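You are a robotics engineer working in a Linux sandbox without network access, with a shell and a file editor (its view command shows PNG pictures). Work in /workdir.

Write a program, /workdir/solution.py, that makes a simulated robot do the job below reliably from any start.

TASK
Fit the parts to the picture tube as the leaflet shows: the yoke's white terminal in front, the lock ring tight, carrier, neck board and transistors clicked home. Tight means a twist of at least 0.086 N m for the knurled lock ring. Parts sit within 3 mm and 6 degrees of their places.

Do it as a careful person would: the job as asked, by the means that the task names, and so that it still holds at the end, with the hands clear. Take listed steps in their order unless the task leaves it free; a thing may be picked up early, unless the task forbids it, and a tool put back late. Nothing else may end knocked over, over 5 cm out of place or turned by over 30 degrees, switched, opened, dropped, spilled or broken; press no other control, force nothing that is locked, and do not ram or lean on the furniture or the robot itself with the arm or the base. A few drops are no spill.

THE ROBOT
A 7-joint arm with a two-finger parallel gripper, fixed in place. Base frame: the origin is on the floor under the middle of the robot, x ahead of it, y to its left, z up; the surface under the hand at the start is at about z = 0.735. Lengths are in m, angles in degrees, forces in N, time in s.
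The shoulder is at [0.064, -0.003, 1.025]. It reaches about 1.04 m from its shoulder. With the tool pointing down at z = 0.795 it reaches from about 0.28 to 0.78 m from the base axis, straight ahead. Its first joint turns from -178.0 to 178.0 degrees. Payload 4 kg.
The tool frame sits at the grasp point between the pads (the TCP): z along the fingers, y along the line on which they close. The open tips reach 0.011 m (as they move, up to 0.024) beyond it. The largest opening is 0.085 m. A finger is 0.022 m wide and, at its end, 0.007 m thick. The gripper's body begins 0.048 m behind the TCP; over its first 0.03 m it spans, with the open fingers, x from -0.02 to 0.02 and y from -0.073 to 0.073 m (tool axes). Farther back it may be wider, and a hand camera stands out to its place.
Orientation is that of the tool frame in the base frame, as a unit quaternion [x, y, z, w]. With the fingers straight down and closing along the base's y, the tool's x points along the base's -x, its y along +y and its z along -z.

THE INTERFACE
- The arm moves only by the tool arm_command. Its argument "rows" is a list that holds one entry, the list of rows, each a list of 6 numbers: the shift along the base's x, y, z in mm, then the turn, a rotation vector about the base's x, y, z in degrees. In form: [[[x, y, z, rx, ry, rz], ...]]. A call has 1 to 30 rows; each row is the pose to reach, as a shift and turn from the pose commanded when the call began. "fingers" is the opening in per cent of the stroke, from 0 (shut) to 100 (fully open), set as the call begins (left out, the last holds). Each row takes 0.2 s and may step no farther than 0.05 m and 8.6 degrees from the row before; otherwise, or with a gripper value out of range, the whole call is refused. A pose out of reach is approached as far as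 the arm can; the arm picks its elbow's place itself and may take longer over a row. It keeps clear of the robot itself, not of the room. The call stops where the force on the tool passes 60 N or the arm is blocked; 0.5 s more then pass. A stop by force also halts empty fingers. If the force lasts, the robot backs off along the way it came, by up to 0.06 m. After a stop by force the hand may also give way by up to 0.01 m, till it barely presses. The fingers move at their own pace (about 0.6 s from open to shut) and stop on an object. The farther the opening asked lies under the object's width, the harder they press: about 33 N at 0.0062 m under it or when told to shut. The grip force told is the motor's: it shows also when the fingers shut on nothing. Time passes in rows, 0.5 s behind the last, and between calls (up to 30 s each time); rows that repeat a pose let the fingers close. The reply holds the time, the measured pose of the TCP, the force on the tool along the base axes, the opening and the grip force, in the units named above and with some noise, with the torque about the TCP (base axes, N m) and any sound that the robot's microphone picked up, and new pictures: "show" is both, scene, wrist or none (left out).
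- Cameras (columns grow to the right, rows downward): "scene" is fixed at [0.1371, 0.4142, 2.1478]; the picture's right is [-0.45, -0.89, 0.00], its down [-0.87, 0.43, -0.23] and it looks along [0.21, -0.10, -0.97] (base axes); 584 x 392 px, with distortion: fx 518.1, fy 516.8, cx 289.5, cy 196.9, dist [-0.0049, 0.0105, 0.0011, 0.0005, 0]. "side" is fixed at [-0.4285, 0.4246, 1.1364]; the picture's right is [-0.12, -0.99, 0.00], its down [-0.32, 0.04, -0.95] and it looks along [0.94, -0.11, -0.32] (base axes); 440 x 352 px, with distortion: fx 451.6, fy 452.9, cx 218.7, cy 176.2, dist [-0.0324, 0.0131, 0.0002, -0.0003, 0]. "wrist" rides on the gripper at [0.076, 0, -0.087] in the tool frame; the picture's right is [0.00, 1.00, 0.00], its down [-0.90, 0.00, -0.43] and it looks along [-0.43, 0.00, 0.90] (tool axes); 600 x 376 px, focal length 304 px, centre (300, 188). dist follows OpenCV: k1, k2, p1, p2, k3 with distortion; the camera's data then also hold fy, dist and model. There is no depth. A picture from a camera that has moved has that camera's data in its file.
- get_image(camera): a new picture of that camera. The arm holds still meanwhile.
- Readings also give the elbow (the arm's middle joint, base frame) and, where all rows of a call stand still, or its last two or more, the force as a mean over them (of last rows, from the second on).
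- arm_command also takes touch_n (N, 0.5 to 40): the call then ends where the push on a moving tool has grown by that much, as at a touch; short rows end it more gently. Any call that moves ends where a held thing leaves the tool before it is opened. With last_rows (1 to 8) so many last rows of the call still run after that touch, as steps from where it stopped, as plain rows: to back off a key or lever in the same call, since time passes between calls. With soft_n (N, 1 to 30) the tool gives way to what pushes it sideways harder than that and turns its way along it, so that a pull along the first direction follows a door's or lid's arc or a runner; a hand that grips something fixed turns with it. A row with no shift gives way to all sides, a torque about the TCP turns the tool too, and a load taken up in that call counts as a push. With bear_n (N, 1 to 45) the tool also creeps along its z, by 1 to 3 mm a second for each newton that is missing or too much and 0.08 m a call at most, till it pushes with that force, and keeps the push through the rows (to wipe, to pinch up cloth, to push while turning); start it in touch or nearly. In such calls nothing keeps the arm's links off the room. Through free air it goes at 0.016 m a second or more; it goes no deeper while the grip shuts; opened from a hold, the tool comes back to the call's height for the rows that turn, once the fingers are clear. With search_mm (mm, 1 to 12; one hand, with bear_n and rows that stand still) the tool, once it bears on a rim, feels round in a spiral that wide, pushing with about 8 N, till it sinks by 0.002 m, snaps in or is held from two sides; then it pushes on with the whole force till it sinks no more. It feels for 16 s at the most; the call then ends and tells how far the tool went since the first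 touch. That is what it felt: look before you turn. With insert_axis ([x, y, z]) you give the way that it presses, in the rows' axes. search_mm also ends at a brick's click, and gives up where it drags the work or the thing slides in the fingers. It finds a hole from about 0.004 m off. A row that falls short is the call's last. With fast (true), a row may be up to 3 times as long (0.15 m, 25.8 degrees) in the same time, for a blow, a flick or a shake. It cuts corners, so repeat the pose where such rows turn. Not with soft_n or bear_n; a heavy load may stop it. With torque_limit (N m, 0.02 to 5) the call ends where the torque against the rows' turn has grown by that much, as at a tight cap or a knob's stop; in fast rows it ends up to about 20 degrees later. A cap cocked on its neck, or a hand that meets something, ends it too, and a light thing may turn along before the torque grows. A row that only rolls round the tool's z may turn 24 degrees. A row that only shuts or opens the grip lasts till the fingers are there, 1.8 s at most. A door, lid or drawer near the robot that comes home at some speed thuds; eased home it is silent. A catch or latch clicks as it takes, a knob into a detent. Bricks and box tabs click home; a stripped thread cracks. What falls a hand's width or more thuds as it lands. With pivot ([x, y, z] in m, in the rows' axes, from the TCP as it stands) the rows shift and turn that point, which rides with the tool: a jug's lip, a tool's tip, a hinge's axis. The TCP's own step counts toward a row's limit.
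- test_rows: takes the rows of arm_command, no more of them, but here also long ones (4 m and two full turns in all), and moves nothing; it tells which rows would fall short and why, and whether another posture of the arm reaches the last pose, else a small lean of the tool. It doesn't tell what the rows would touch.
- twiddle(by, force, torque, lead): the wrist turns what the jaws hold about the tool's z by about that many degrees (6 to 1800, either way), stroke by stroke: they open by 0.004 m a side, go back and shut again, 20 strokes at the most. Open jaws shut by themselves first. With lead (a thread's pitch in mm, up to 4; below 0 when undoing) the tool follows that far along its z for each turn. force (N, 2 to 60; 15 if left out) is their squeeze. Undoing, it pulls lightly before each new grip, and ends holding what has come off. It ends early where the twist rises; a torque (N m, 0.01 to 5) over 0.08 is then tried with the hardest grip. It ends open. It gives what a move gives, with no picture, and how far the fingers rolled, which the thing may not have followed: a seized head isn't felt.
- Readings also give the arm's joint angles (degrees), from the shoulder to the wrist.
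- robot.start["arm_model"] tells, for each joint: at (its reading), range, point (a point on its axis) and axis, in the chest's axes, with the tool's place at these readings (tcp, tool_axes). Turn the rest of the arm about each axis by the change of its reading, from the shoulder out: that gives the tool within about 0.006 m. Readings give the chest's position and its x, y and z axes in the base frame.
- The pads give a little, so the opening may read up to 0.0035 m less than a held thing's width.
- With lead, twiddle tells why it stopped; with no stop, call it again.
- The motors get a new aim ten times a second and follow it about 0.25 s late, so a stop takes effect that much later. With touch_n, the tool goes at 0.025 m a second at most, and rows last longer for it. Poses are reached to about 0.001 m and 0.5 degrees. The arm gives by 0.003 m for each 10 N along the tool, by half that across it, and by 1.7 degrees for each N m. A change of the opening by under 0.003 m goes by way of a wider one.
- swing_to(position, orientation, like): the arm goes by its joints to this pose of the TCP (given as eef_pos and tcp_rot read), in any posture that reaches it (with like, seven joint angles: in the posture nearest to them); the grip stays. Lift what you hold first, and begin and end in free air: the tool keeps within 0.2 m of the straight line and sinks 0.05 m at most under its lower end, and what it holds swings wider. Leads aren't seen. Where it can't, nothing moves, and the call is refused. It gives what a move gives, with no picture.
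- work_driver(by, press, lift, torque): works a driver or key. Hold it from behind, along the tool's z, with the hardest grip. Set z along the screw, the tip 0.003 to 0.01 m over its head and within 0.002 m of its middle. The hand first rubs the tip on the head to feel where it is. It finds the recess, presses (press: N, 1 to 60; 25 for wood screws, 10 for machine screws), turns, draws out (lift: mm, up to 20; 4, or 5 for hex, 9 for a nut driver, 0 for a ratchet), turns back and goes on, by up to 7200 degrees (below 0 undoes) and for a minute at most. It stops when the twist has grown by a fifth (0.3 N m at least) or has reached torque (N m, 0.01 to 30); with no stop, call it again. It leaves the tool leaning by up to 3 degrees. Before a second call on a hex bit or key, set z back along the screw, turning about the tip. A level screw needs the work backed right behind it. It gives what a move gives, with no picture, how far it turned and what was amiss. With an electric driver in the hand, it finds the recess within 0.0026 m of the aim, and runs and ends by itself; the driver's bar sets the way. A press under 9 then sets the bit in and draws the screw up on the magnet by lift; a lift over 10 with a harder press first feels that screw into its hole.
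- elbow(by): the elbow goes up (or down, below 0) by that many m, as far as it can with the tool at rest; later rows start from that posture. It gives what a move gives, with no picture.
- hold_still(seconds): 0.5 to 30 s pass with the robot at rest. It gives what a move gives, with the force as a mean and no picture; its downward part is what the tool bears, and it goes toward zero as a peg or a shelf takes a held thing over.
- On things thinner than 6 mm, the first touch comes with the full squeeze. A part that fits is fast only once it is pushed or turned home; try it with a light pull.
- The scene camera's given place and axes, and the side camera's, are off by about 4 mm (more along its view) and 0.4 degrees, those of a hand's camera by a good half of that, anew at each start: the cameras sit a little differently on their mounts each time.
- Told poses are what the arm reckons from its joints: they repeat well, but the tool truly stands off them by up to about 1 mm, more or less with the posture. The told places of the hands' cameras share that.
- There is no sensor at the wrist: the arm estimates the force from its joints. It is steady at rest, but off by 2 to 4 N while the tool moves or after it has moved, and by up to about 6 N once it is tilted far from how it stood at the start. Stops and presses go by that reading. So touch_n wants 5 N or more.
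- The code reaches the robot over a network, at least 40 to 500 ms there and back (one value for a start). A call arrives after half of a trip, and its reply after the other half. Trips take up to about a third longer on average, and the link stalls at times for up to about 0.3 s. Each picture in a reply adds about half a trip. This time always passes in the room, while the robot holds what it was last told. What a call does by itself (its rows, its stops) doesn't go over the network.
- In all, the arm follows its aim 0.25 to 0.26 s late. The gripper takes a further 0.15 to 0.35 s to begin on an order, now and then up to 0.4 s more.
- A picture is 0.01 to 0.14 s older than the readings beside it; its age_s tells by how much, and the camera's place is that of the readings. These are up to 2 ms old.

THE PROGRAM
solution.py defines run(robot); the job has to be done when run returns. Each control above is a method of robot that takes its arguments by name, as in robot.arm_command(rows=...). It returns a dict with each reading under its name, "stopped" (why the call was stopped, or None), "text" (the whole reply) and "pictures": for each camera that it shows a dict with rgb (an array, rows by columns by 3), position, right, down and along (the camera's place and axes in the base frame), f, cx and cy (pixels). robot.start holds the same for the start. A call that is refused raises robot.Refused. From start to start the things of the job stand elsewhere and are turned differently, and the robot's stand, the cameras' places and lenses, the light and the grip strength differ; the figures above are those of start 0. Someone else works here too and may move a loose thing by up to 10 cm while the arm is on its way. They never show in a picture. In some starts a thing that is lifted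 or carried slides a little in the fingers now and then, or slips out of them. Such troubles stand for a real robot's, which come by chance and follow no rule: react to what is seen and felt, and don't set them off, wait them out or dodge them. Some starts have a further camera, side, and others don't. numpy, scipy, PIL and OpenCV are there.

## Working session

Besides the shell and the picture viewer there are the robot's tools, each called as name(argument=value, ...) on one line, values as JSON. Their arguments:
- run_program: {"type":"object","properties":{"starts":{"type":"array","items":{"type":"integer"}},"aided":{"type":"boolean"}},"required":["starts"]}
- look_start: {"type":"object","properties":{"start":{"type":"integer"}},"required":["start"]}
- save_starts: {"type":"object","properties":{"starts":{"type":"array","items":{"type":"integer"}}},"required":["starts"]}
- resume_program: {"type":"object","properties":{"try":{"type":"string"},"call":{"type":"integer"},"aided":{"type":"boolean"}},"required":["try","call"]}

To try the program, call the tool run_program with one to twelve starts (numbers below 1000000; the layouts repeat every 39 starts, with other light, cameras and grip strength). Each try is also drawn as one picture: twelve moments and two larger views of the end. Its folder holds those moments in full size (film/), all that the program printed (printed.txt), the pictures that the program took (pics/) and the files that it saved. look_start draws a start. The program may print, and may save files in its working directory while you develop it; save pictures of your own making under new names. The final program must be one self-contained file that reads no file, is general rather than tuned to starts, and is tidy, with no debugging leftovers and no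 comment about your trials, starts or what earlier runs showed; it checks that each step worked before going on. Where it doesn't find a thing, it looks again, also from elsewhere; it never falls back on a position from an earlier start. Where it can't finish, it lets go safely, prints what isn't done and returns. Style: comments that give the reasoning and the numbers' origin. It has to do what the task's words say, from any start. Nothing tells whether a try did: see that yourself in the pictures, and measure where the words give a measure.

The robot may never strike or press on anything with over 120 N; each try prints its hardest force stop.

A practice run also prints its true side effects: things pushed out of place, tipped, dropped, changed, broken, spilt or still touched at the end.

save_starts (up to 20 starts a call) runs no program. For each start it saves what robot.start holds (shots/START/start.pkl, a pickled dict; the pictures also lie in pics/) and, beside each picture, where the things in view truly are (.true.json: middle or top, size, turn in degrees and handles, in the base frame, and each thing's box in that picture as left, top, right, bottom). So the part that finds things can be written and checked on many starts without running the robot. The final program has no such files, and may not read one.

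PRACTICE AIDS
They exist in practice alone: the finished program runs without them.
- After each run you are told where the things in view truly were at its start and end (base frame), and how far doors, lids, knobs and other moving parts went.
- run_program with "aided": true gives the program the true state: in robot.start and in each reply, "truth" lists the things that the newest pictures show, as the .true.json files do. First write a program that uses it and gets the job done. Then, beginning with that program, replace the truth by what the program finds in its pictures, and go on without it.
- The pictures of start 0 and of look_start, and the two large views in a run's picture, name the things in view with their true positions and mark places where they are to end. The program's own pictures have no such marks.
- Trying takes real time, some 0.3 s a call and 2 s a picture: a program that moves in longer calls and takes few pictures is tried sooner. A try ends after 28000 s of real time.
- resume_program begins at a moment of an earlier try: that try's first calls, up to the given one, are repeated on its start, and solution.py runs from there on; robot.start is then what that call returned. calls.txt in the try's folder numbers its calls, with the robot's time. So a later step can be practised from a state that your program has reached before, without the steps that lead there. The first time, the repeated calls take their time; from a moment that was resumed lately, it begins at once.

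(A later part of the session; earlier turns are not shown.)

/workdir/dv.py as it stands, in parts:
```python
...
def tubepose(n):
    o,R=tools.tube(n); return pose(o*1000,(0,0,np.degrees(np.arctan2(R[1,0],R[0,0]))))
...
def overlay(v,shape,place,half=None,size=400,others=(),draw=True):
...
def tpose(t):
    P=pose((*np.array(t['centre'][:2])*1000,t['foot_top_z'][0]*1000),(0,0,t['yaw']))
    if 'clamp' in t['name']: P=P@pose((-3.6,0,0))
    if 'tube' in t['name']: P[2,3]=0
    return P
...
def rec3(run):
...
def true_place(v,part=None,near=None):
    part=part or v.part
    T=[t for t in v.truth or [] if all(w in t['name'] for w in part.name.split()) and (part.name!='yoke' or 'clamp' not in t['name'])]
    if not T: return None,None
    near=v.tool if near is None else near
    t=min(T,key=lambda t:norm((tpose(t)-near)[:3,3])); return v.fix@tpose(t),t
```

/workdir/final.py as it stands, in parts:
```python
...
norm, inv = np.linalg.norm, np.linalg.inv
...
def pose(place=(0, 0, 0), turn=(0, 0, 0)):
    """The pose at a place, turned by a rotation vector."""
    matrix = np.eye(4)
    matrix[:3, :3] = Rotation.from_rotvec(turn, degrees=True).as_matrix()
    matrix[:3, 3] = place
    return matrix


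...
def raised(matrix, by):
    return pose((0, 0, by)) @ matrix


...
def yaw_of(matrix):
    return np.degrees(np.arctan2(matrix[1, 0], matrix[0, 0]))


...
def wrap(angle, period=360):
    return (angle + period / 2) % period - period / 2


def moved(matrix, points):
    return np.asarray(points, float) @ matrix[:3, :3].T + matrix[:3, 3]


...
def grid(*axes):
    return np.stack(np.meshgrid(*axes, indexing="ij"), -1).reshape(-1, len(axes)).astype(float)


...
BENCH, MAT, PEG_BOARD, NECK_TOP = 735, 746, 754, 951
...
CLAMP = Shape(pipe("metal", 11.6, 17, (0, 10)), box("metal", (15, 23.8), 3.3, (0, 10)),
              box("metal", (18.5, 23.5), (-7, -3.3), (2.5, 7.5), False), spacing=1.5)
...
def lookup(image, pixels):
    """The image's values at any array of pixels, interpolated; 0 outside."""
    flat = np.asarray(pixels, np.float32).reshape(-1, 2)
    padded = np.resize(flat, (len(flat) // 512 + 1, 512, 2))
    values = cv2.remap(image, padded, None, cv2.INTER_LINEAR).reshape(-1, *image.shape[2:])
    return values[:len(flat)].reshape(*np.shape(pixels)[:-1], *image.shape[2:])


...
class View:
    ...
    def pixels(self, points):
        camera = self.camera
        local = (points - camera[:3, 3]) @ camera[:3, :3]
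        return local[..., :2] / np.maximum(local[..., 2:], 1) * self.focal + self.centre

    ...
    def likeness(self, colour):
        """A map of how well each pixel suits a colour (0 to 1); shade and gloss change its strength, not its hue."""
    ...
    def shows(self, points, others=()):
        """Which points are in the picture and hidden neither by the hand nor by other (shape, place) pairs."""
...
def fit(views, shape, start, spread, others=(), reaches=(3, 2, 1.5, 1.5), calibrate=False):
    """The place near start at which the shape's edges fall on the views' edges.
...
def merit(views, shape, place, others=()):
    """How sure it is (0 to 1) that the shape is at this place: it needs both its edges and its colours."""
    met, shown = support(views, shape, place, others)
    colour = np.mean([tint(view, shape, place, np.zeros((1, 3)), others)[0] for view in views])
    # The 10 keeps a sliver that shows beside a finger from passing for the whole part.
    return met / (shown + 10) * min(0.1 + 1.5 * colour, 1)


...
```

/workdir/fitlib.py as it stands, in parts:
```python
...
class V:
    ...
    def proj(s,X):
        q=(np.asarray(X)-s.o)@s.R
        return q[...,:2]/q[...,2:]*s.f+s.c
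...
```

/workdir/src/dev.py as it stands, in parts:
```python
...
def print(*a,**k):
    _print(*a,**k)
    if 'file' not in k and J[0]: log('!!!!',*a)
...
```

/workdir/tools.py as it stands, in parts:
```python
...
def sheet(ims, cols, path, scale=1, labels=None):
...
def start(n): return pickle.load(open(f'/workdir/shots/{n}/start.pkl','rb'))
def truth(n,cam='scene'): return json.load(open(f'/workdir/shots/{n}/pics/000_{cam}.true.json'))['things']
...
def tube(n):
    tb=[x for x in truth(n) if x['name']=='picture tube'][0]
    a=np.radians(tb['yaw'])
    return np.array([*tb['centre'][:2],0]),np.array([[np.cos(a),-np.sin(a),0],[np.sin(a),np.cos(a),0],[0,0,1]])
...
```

View /workdir/tmp/a.png

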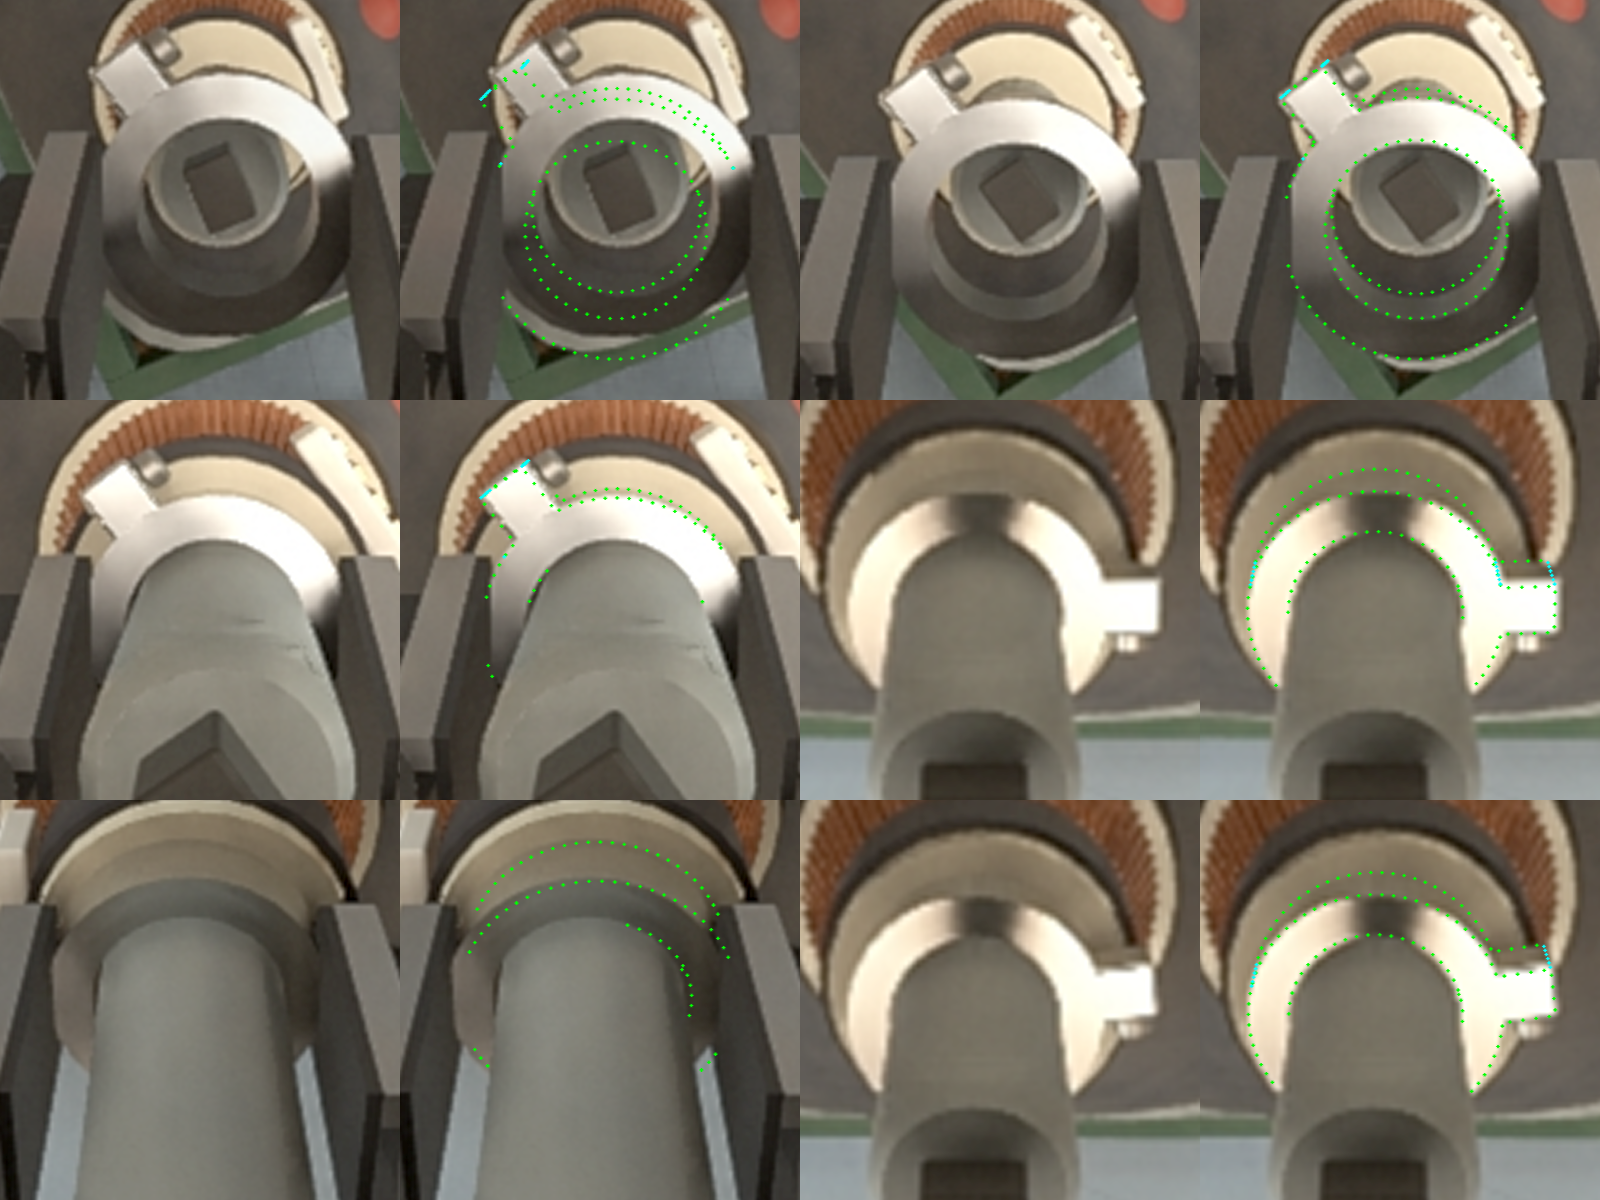

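```bash
cd /workdir; awk '/== black/{n++} n==2' runs/018_start58/log.txt | head -16 | cut -c1-150; awk '/== black/{n++} n==2' runs/018_start55/log.txt | head -24 | cut -c1-150;  grep -h "inspect" runs/018_start{55,72,73,77,69,75,43}/log.txt | sed 's/.*\] y\([-0-9.]*\) t.*\] y\([-0-9.]*\) true.*/\1:\2/' | grep -v inspect | tr '\n' ' '
```

```text
 260.7 == black magnet ring
 260.7   plan w42 lean 0 roll -18 inpart [-0.   0.  19.1] y90.0 t0.0
 266.7   locate#32 10 [-240.4  -53.9  763.7] y-0.2 t0.0 0.63 [0.59, 0.63] ERR[-0.7  1.2 -0.3] y-0.2 truetilt 0
 266.7     turn 1 0 lead 15.1
 266.7   plan w42 lean 0 roll -17 inpart [-0.   0.  19.1] y90.0 t0.0
 281.1   fetched w 42.1 J [ 75  52  26  75 -24  58   0]
 285.3     turn 1 0 lead 7.2
 285.3   in_hand#33 True change [-0.4 -1.   0.1] y-0.0 t0.6 [0.4, 0.44] ERR[-0.3 -0.4 -0.1] y-1.0 truetilt 0
 298.1     turn 1 1 lead 6.1
 298.1   in_hand#34 True change [0. 0. 0.] y1.0 t0.4 [0.53, 0.54] ERR[-0.4 -0.1 -0. ] y-0.0 truetilt 1
 298.1   release at [-0.4  0.5  5. ] y0.9 t0.4 F [2.3, -0.3, 0.4]
 303.4     track [0.2 0.8 0. ] y-0.1 t0.0 [0.68]
 303.4     turn 1 3 lead 2.4
 308.6     turn 2 4 lead 11.1
 308.6   inspect#36 False [-0.2  0.1 -0.1] y4.0 t0.6 [0.59, 0.61] ERR[ 0.7 -0.5 -0.1] y-0.1 truetilt 0
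 308.6 !!!! black magnet ring: it does not sit right
 229.2 == black magnet ring
 229.2   plan w42 lean 0 roll -17 inpart [-0.   0.  19.1] y90.0 t0.0
 235.1   locate#29 10 [-240.   -55.8  763.8] y-0.0 t0.0 0.7 [0.68, 0.7] ERR[ 0.  -1.2 -0.2] y0.1 truetilt 0
 235.1     turn 1 0 lead 15.2
 235.1   plan w42 lean 0 roll -16 inpart [-0.   0.  19.1] y90.0 t0.0
 248.9   fetched w 42.1 J [ 73  52  24  74 -22  58  -1]
 253.1     turn 1 0 lead 12.2
 253.1   in_hand#30 True change [-0.4 -1.1  0. ] y-0.0 t0.9 [0.54, 0.55] ERR[-0.4 -1.1 -0.3] y0.1 truetilt 1
 261.9     turn 1 0 lead 5.8
 261.9   in_hand#31 True change [ 0.1 -0.   0. ] y0.0 t0.3 [0.64, 0.64] ERR[-0.6 -0.6 -0.3] y0.1 truetilt 1
 261.9   release at [-0.1 -0.3  3.7] y0.0 t0.4 F [-1.2, -0.5, 1.3]
 266.9     turn 1 2 lead 0.8
 272.0     turn 2 -4 lead 11.2
 272.0   inspect#33 False [-0.8 -0.3  0.2] y-4.0 t0.3 [0.46, 0.48] ERR[-0.5  0.1  0.2] y0.1 truetilt 0
 272.0 !!!! black magnet ring: it does not sit right
 272.0   plan w42 lean 0 roll 3 inpart [-0.   0.  23.4] y90.0 t0.0
 285.4   fetched w 42.1 J [ 49  49  27  56 -21  79  14]
 286.5     turn 1 1 lead 3.1
 286.5   in_hand#34 True change [-1.3 -0.9  0.7] y1.0 t1.0 [0.47, 0.55] ERR[-0.7 -1.  -0.6] y0.7 truetilt 0
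 286.5     track [-0.  -0.8  0. ] y-0.0 t0.0 [0.77]
 289.8     turn 1 0 lead 4.8
 289.8   in_hand#35 True change [ 0.1 -0.2  0.1] y-0.0 t0.3 [0.52, 0.59] ERR[-0.2 -0.4 -0.7] y0.8 truetilt 1
 289.8   release at [-0.4  0.  -0.7] y-0.2 t0.2 F [-0.5, -0.8, 1.2]
 294.8     turn 1 0 lead 2.2
-0.0:-0.0 0.0:0.1 -0.0:0.1 -0.0:0.1 -4.0:0.1 -0.0:1.0 -0.0:0.0 -0.0:0.0 0.0:0.0 -0.0:0.0 1.0:-0.0 0.0:1.0 -0.0:-0.0 -0.0:-0.0 -0.2:-0.2 0.4:0.2 -0.3:0.3 -1.0:-0.0 -0.0:1.0 -0.0:-0.0 -0.0:1.0 -0.0:1.1 0.0:0.1 -0.0:1.1 0.0:1.1 0.0:0.0 0.0:1.0 -0.0:1.0 -0.0:0.0 -0.0:0.0 -0.1:0.9 0.3:0.2 0.6:0.5 -0.0:-0.0 -0.0:-0.0 0.0:0.0 -0.0:-0.0 0.0:0.0 0.0:0.0 -0.0:-0.0 -1.0:-0.0 -0.0:-0.0 -0.0:-0.0 -0.0:-0.0 0.0:0.0 -0.0:-0.0 0.1:0.1 -0.2:-0.3 -0.1:-0.3 -0.0:-0.0 1.0:1.0 -0.0:-0.0 -0.0:1.0 -1.0:-0.0 -0.0:-0.0 -0.0:-0.0 0.0:1.0 0.0:0.0 -1.0:-0.0 -1.0:-0.0 0.0:0.0 0.0:0.0 0.5:0.5 -0.4:-0.1 0.1:0.5 -0.0:-1.0 1.0:0.0 -0.0:-0.0 0.0:0.0 -3.0:-0.0 0.0:0.0 0.0:0.0 -0.0:-1.0 -0.0:-0.0 -0.0:-1.0 0.0:0.0 -0.0:-0.0 0.0:0.0 0.5:-0.5 1.0:-0.5 -1.0:-1.0 -8.0:-10.0 1.0:-8.0 0.0:0.0 -0.0:-0.0 -0.0:-0.0 0.0:0.0 0.0:0.0 0.0:0.0 0.0:0.0 -0.0:-0.0 -0.0:-0.0 0.0:0.0 -0.0:-0.0 0.0:0.0 -0.4:0.5 -1.0:-1.0 -1.0:-1.0 -0.0:0.2 0.0:0.0 0.0:0.1 0.0:0.1 0.0:0.1 0.0:0.1 0.0:0.1 0.0:0.1 -0.0:0.1 -0.0:0.1 0.0:0.1 -0.0:0.1 -0.7:-1.6 0.3:0.5 
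```

```bash
cd /workdir; cat > t18.py <<'E'
from dv import *
ims=[]
for run,ks in (('018_start67',(12,13,17)),('018_start73',(12,13,17,18))):
    V=rec3(run)
    for k in ks:
        v=V[k]; P,t=true_place(v)
        P[2,3]=744
        ims.append(overlay(v,CLAMP,P,half=110,size=400,draw=False))
V=rec3('018_start45')
print([(k,v.tag) for k,v in enumerate(V[:20])])
sheet(ims,4,'tmp/a.png')
sheet([V[k].rgb for k in (0,5,6,7,12,13)],2,'tmp/b.png',1.3)
for n in range(39):
    T=tools.truth(n); tb=tubepose(n)
    c=[t for t in T if 'clamp' in t['name']][0]
    print(n,np.round(tb[:2,3]),round(yaw_of(tb)),np.round((inv(tb)@tpose(c))[:3,3]),round(wrap(c['yaw']-yaw_of(tb))),c['tilt'],round(norm(np.array(c['centre'][:2])*1000-[60,0])),[ (t['name'],np.round(moved(inv(tb),np.array(t.get('centre',t.get('top')))*1000)),t.get('size')) for t in T if 'leaf' in t['name'] or 'sheet' in t['name']])
print([t['name'] for t in T])
E
python t18.py
```

```text
[(0, 'begin'), (1, 'begin'), (2, 'begin'), (3, 'begin'), (4, 'begin'), (5, 'survey'), (6, 'survey'), (7, 'survey'), (8, 'look_at'), (9, 'line_up'), (10, 'square_up'), (11, 'inspect'), (12, 'look_at'), (13, 'survey'), (14, 'survey'), (15, 'survey'), (16, 'survey'), (17, 'survey'), (18, 'survey'), (19, 'survey')]
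0 [476. 302.] -46 [213.  94. 746.] -162 0 664 []
1 [456. 322.] -45 [210.  69. 746.] -87 0 631 []
2 [443. 345.] -45 [166.  87. 746.] 93 0 635 []
3 [455. 324.] -45 [ 332. -175.  746.] 171 0 505 []
4 [408. 450.] -45 [439. -31. 732.] -134 26 644 []
5 [439. 419.] -45 [173.  55. 746.] -13 0 636 []
6 [443. 345.] -45 [260. 142. 731.] -149 32 714 []
7 [514. 415.] -45 [210.  27. 746.] 133 0 686 []
8 [507. -70.] -90 [174.  77. 746.] -146 0 575 []
9 [479. 380.] -45 [148.  47. 746.] 98 0 640 []
10 [507. -20.] -90 [ 435. -117.  731.] 128 35 562 []
11 [465. 382.] -45 [ 357. -204.  746.] 90 0 516 []
12 [443. 415.] -45 [ 400. -166.  746.] 152 0 547 []
13 [514. 345.] -45 [145.  93. 746.] 96 0 697 []
14 [553. 364.] -45 [201.  95. 746.] -124 0 756 []
15 [531. 391.] -45 [491.  47. 735.] 94 0 858 []
16 [549. 380.] -45 [438. -80. 733.] 8 22 745 []
17 [524. 395.] -44 [169.  86. 746.] 142 0 731 []
18 [534. 382.] -45 [143.  68. 746.] 63 0 708 []
19 [543. 383.] -45 [369. 116. 746.] -135 0 847 []
20 [437. 339.] -45 [157.  76. 746.] -91 0 607 []
21 [514. 345.] -45 [429. -15. 746.] 164 0 746 []
22 [479. 451.] -45 [200.  89. 746.] -107 0 723 []
23 [507. -70.] -90 [272. 131. 746.] 130 0 673 []
24 [479. 309.] -45 [184.  87. 746.] -156 0 653 []
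25 [408. 380.] -45 [376. 119. 746.] -20 0 726 []
26 [507. -20.] -90 [183.  78. 746.] 72 0 566 []
27 [514. 415.] -45 [  -2. -127.  746.] -81 0 485 []
28 [535. 388.] -45 [438. -20. 731.] -38 24 773 []
29 [372. 415.] -45 [468.  61. 735.] -148 0 694 []
30 [526. 318.] -46 [342. 111. 746.] 132 0 799 []
31 [507. -20.] -90 [ 369. -164.  746.] 148 0 480 []
32 [518. 395.] -45 [292. 126. 746.] 177 0 801 []
33 [500. 281.] -45 [327. 114. 746.] -14 0 765 []
34 [479. 309.] -45 [437. -41. 730.] -48 27 700 []
35 [443. 415.] -45 [424. 111. 746.] -102 0 782 []
36 [514. 274.] -45 [384. 111. 746.] 97 0 810 []
37 [479. 450.] -45 [160.  57. 746.] 6 0 686 []
38 [479. 380.] -45 [ 378. -168.  746.] 14 0 570 []
['picture tube', 'deflection yoke', 'yoke clamp', 'black magnet ring', 'black magnet ring', 'white spacer ring', 'red magnet ring', 'red magnet ring', 'white spacer ring', 'blue magnet ring', 'blue magnet ring', 'ring carrier', 'knurled lock ring', 'neck board', 'red gun transistor', 'green gun transistor']
```

View /workdir/tmp/a.png

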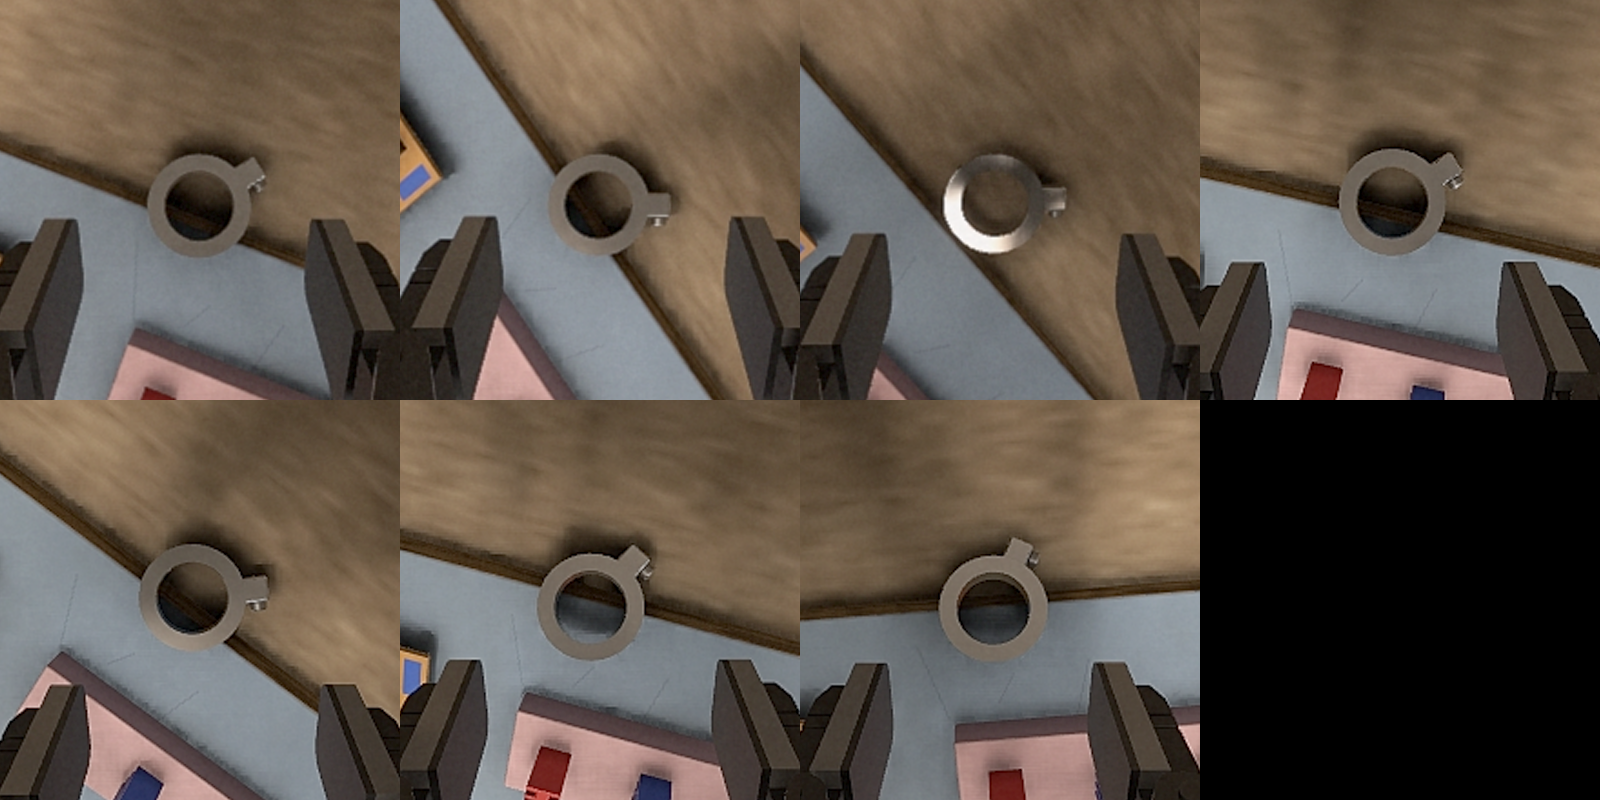

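View /workdir/tmp/b.png

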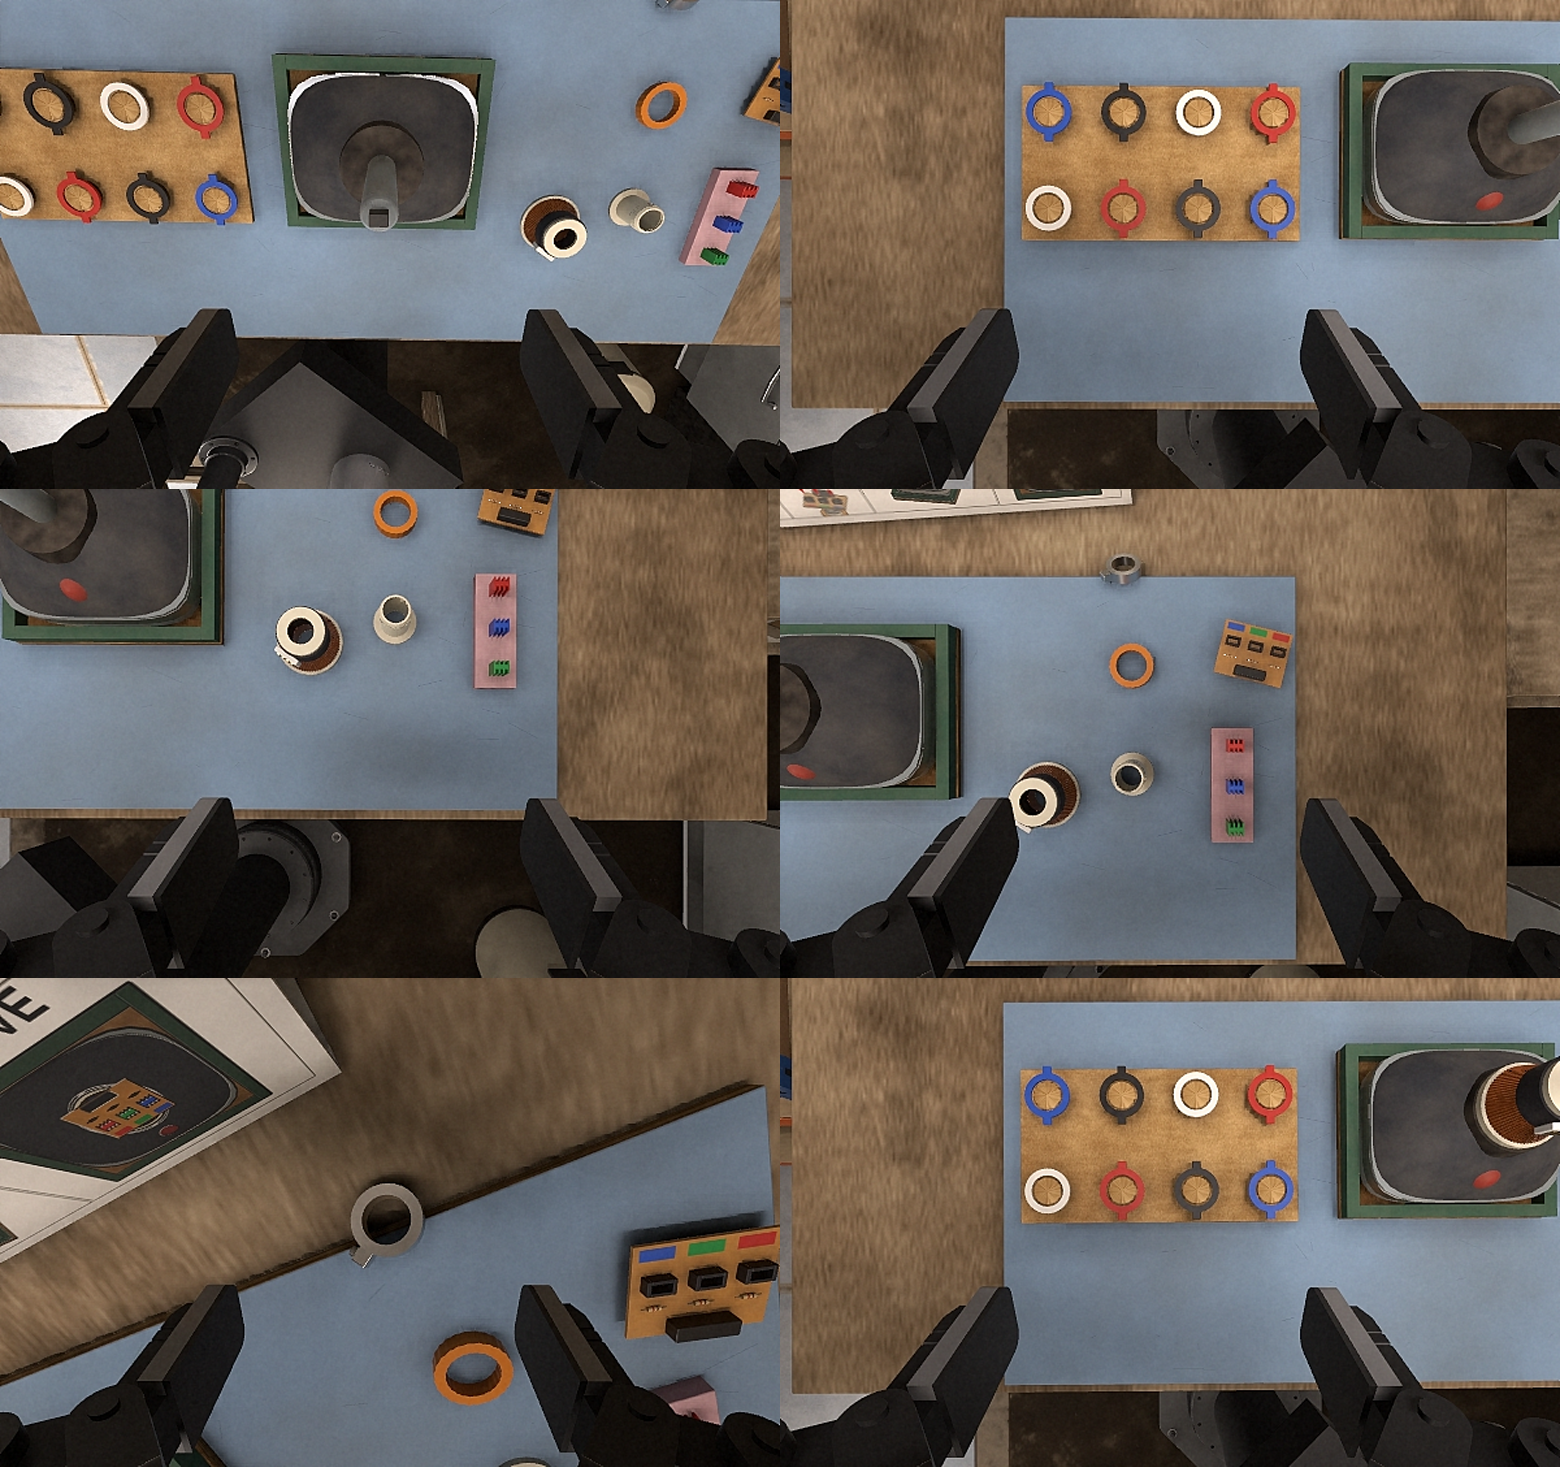

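```bash
cd /workdir; cat > t19.py <<'E'
from dv import *
ims=[]
for n in range(39):
    s=tools.start(n); p=s['pictures']['scene']; tb=tubepose(n)
    X=grid(np.arange(500,-300,-3),np.arange(-600,600,3),[BENCH])[:,[1,0,2]]
    uv=tools.proj(p,moved(tb,X)/1000)
    im=lookup(p['rgb'],uv.reshape(267,400,2)).copy()
    for y in (135,160,200): im[(500-y)//3,::4]=(255,0,0)
    im[::4,[(600+300)//3,(600-300)//3]]=(255,0,0)
    ims.append(im[:200])
sheet(ims,5,'tmp/a.png',1,list(range(39)))
E
python t19.py
```

```text
(no output)
```

View /workdir/tmp/a.png

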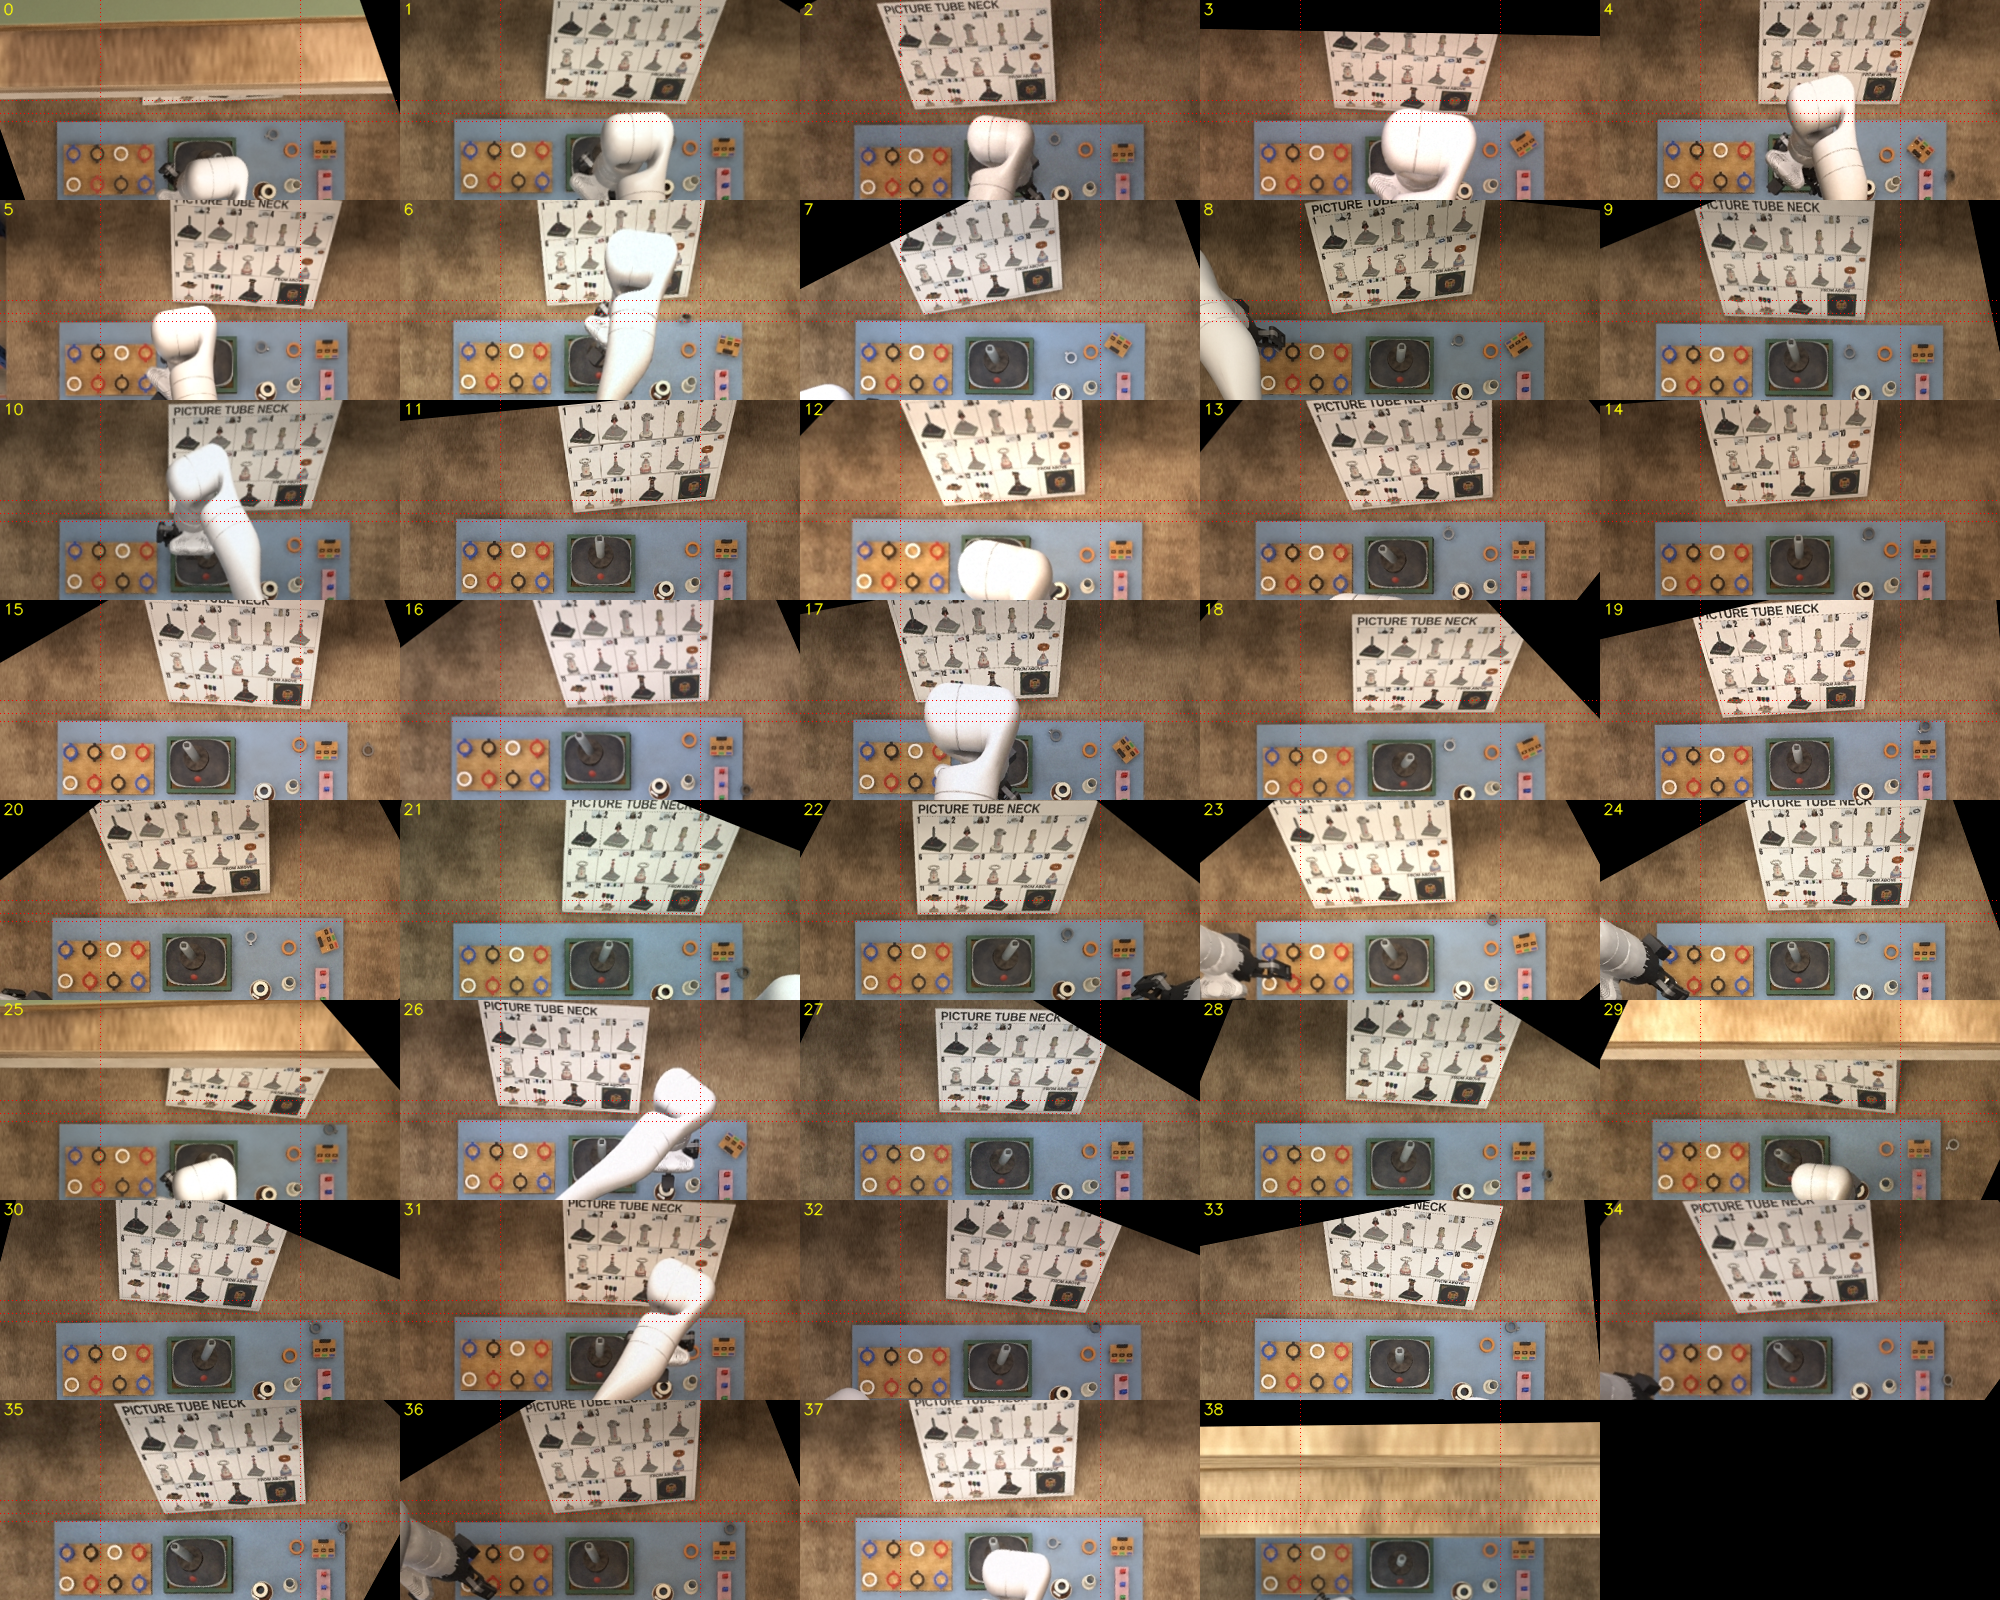

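```bash
cd /workdir; cat > t19.py <<'E'
from dv import *
ims=[]
for run in ('018_start45','018_start67','018_start43','018_start75'):
    V=rec3(run)
    for k in (1,3):
        ims.append(V[k].rgb)
    X=grid(np.arange(450,0,-1.5),np.arange(-450,450,1.5),[BENCH])[:,[1,0,2]]
    P=moved(V[8].tube,X); im=0
    for k in (1,3,7):
        V[k].lens=V[8].lens
        im=np.maximum(im,lookup(V[k].likeness('white'),V[k].pixels(P))*V[k].shows(P))
    ims.append((255*im.reshape(300,600)).astype(np.uint8))
sheet(ims,3,'tmp/a.png',1)
E
python t19.py
```

```text
(no output)
```

View /workdir/tmp/a.png

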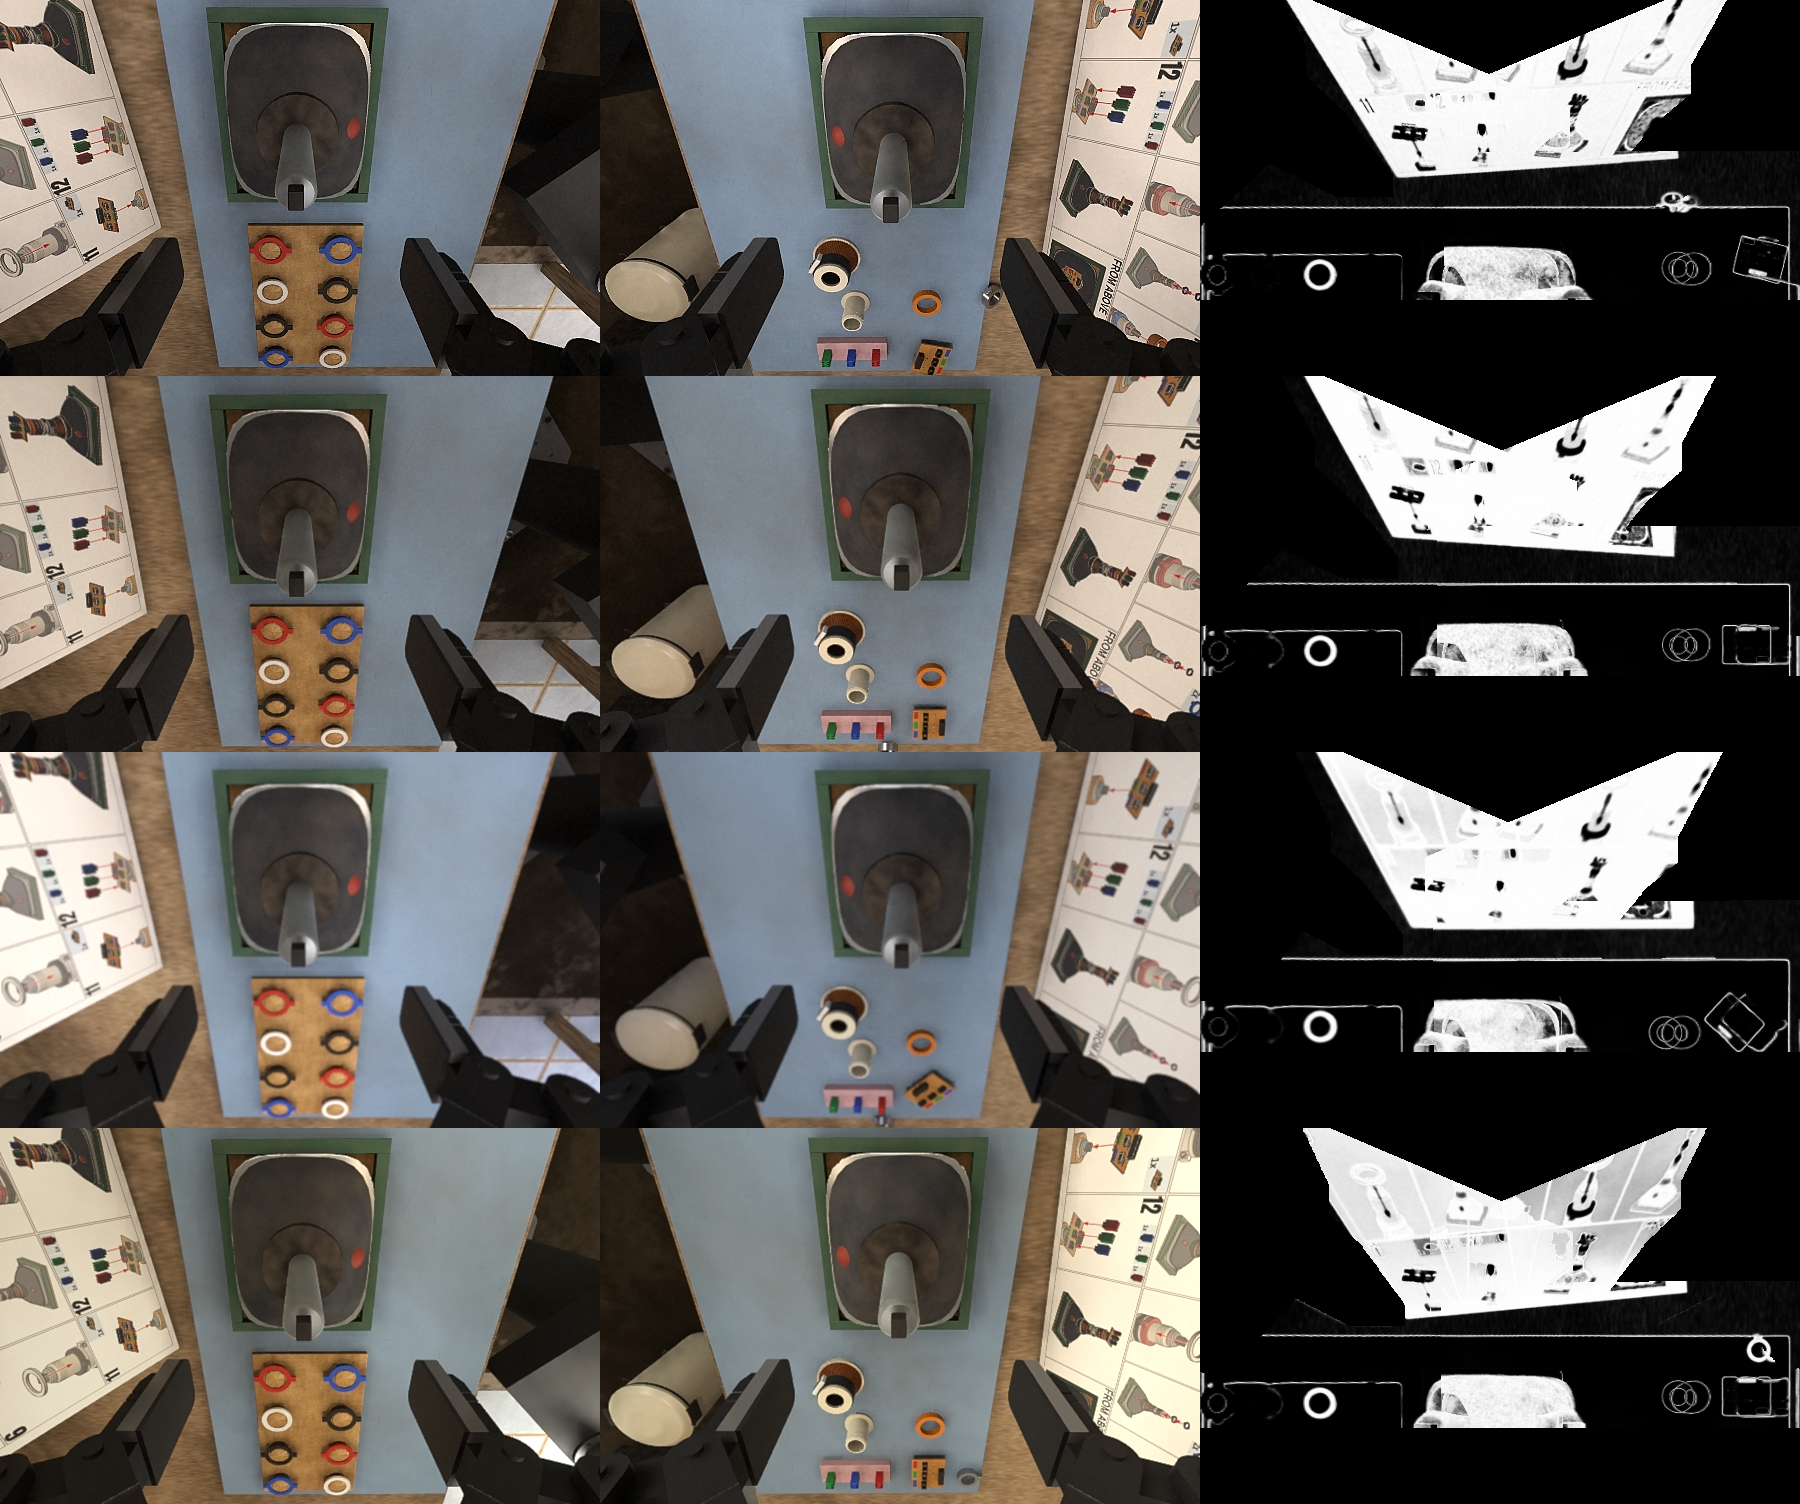

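```bash
cd /workdir; cat > t20.py <<'E'
from dv import *
ims=[];lab=[]
for run in ('018_start73','018_start77','018_start43'):
    V=rec3(run)
    ks=[k for k,v in enumerate(V) if v.n==13][:4]
    for k in ks:
        v=V[k]
        P=(v.tool@v.held) if v.held is not None else v.tube@pose(v.part.seat) if v.tag=='inspect' else true_place(v)[0]
        P=fit([v],v.part.shape,P,[2,2,0.3,0.01,0.01,3],v.scenery)
        ims+= [overlay(v,v.part.shape,P,half=None,size=300,draw=d,others=v.scenery) for d in (0,1)]; lab+=[f'{run[-2:]} {k} {v.tag}',f'{merit([v],v.part.shape,P,v.scenery):.2f}']
sheet(ims,6,'tmp/a.png',1,lab)
ims=[]
for run,ks in (('018_start69',(68,85,120,121)),('018_start75',(75,92,106,120))):
    V=rec3(run)
    for k in ks:
        v=V[k]; P,t=true_place(v); print(t)
        ims.append(overlay(v,v.part.shape,raised(P,-7),half=60,size=400,draw=False))
sheet(ims,4,'tmp/b.png')
E
python t20.py
```

```text
{'name': 'green gun transistor', 'centre': [0.656, 0.093, 0.752], 'size': [0.014, 0.012, 0.026], 'yaw': -108.0, 'tilt': 90, 'foot_top_z': [0.746, 0.758]}
{'name': 'green gun transistor', 'centre': [0.656, 0.093, 0.752], 'size': [0.014, 0.012, 0.026], 'yaw': -108.0, 'tilt': 90, 'foot_top_z': [0.746, 0.758]}
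{'name': 'green gun transistor', 'centre': [0.656, 0.093, 0.752], 'size': [0.014, 0.012, 0.026], 'yaw': -108.0, 'tilt': 90, 'foot_top_z': [0.746, 0.758]}
{'name': 'green gun transistor', 'centre': [0.656, 0.093, 0.752], 'size': [0.014, 0.012, 0.026], 'yaw': -108.0, 'tilt': 90, 'foot_top_z': [0.746, 0.758]}
{'name': 'green gun transistor', 'centre': [0.605, 0.081, 0.753], 'size': [0.014, 0.012, 0.026], 'yaw': 132.0, 'tilt': 90, 'foot_top_z': [0.746, 0.76]}
{'name': 'green gun transistor', 'centre': [0.605, 0.081, 0.753], 'size': [0.014, 0.012, 0.026], 'yaw': 132.0, 'tilt': 90, 'foot_top_z': [0.746, 0.76]}
{'name': 'green gun transistor', 'centre': [0.605, 0.081, 0.753], 'size': [0.014, 0.012, 0.026], 'yaw': 132.0, 'tilt': 90, 'foot_top_z': [0.746, 0.76]}
{'name': 'green gun transistor', 'centre': [0.605, 0.081, 0.753], 'size': [0.014, 0.012, 0.026], 'yaw': 132.0, 'tilt': 90, 'foot_top_z': [0.746, 0.76]}
```

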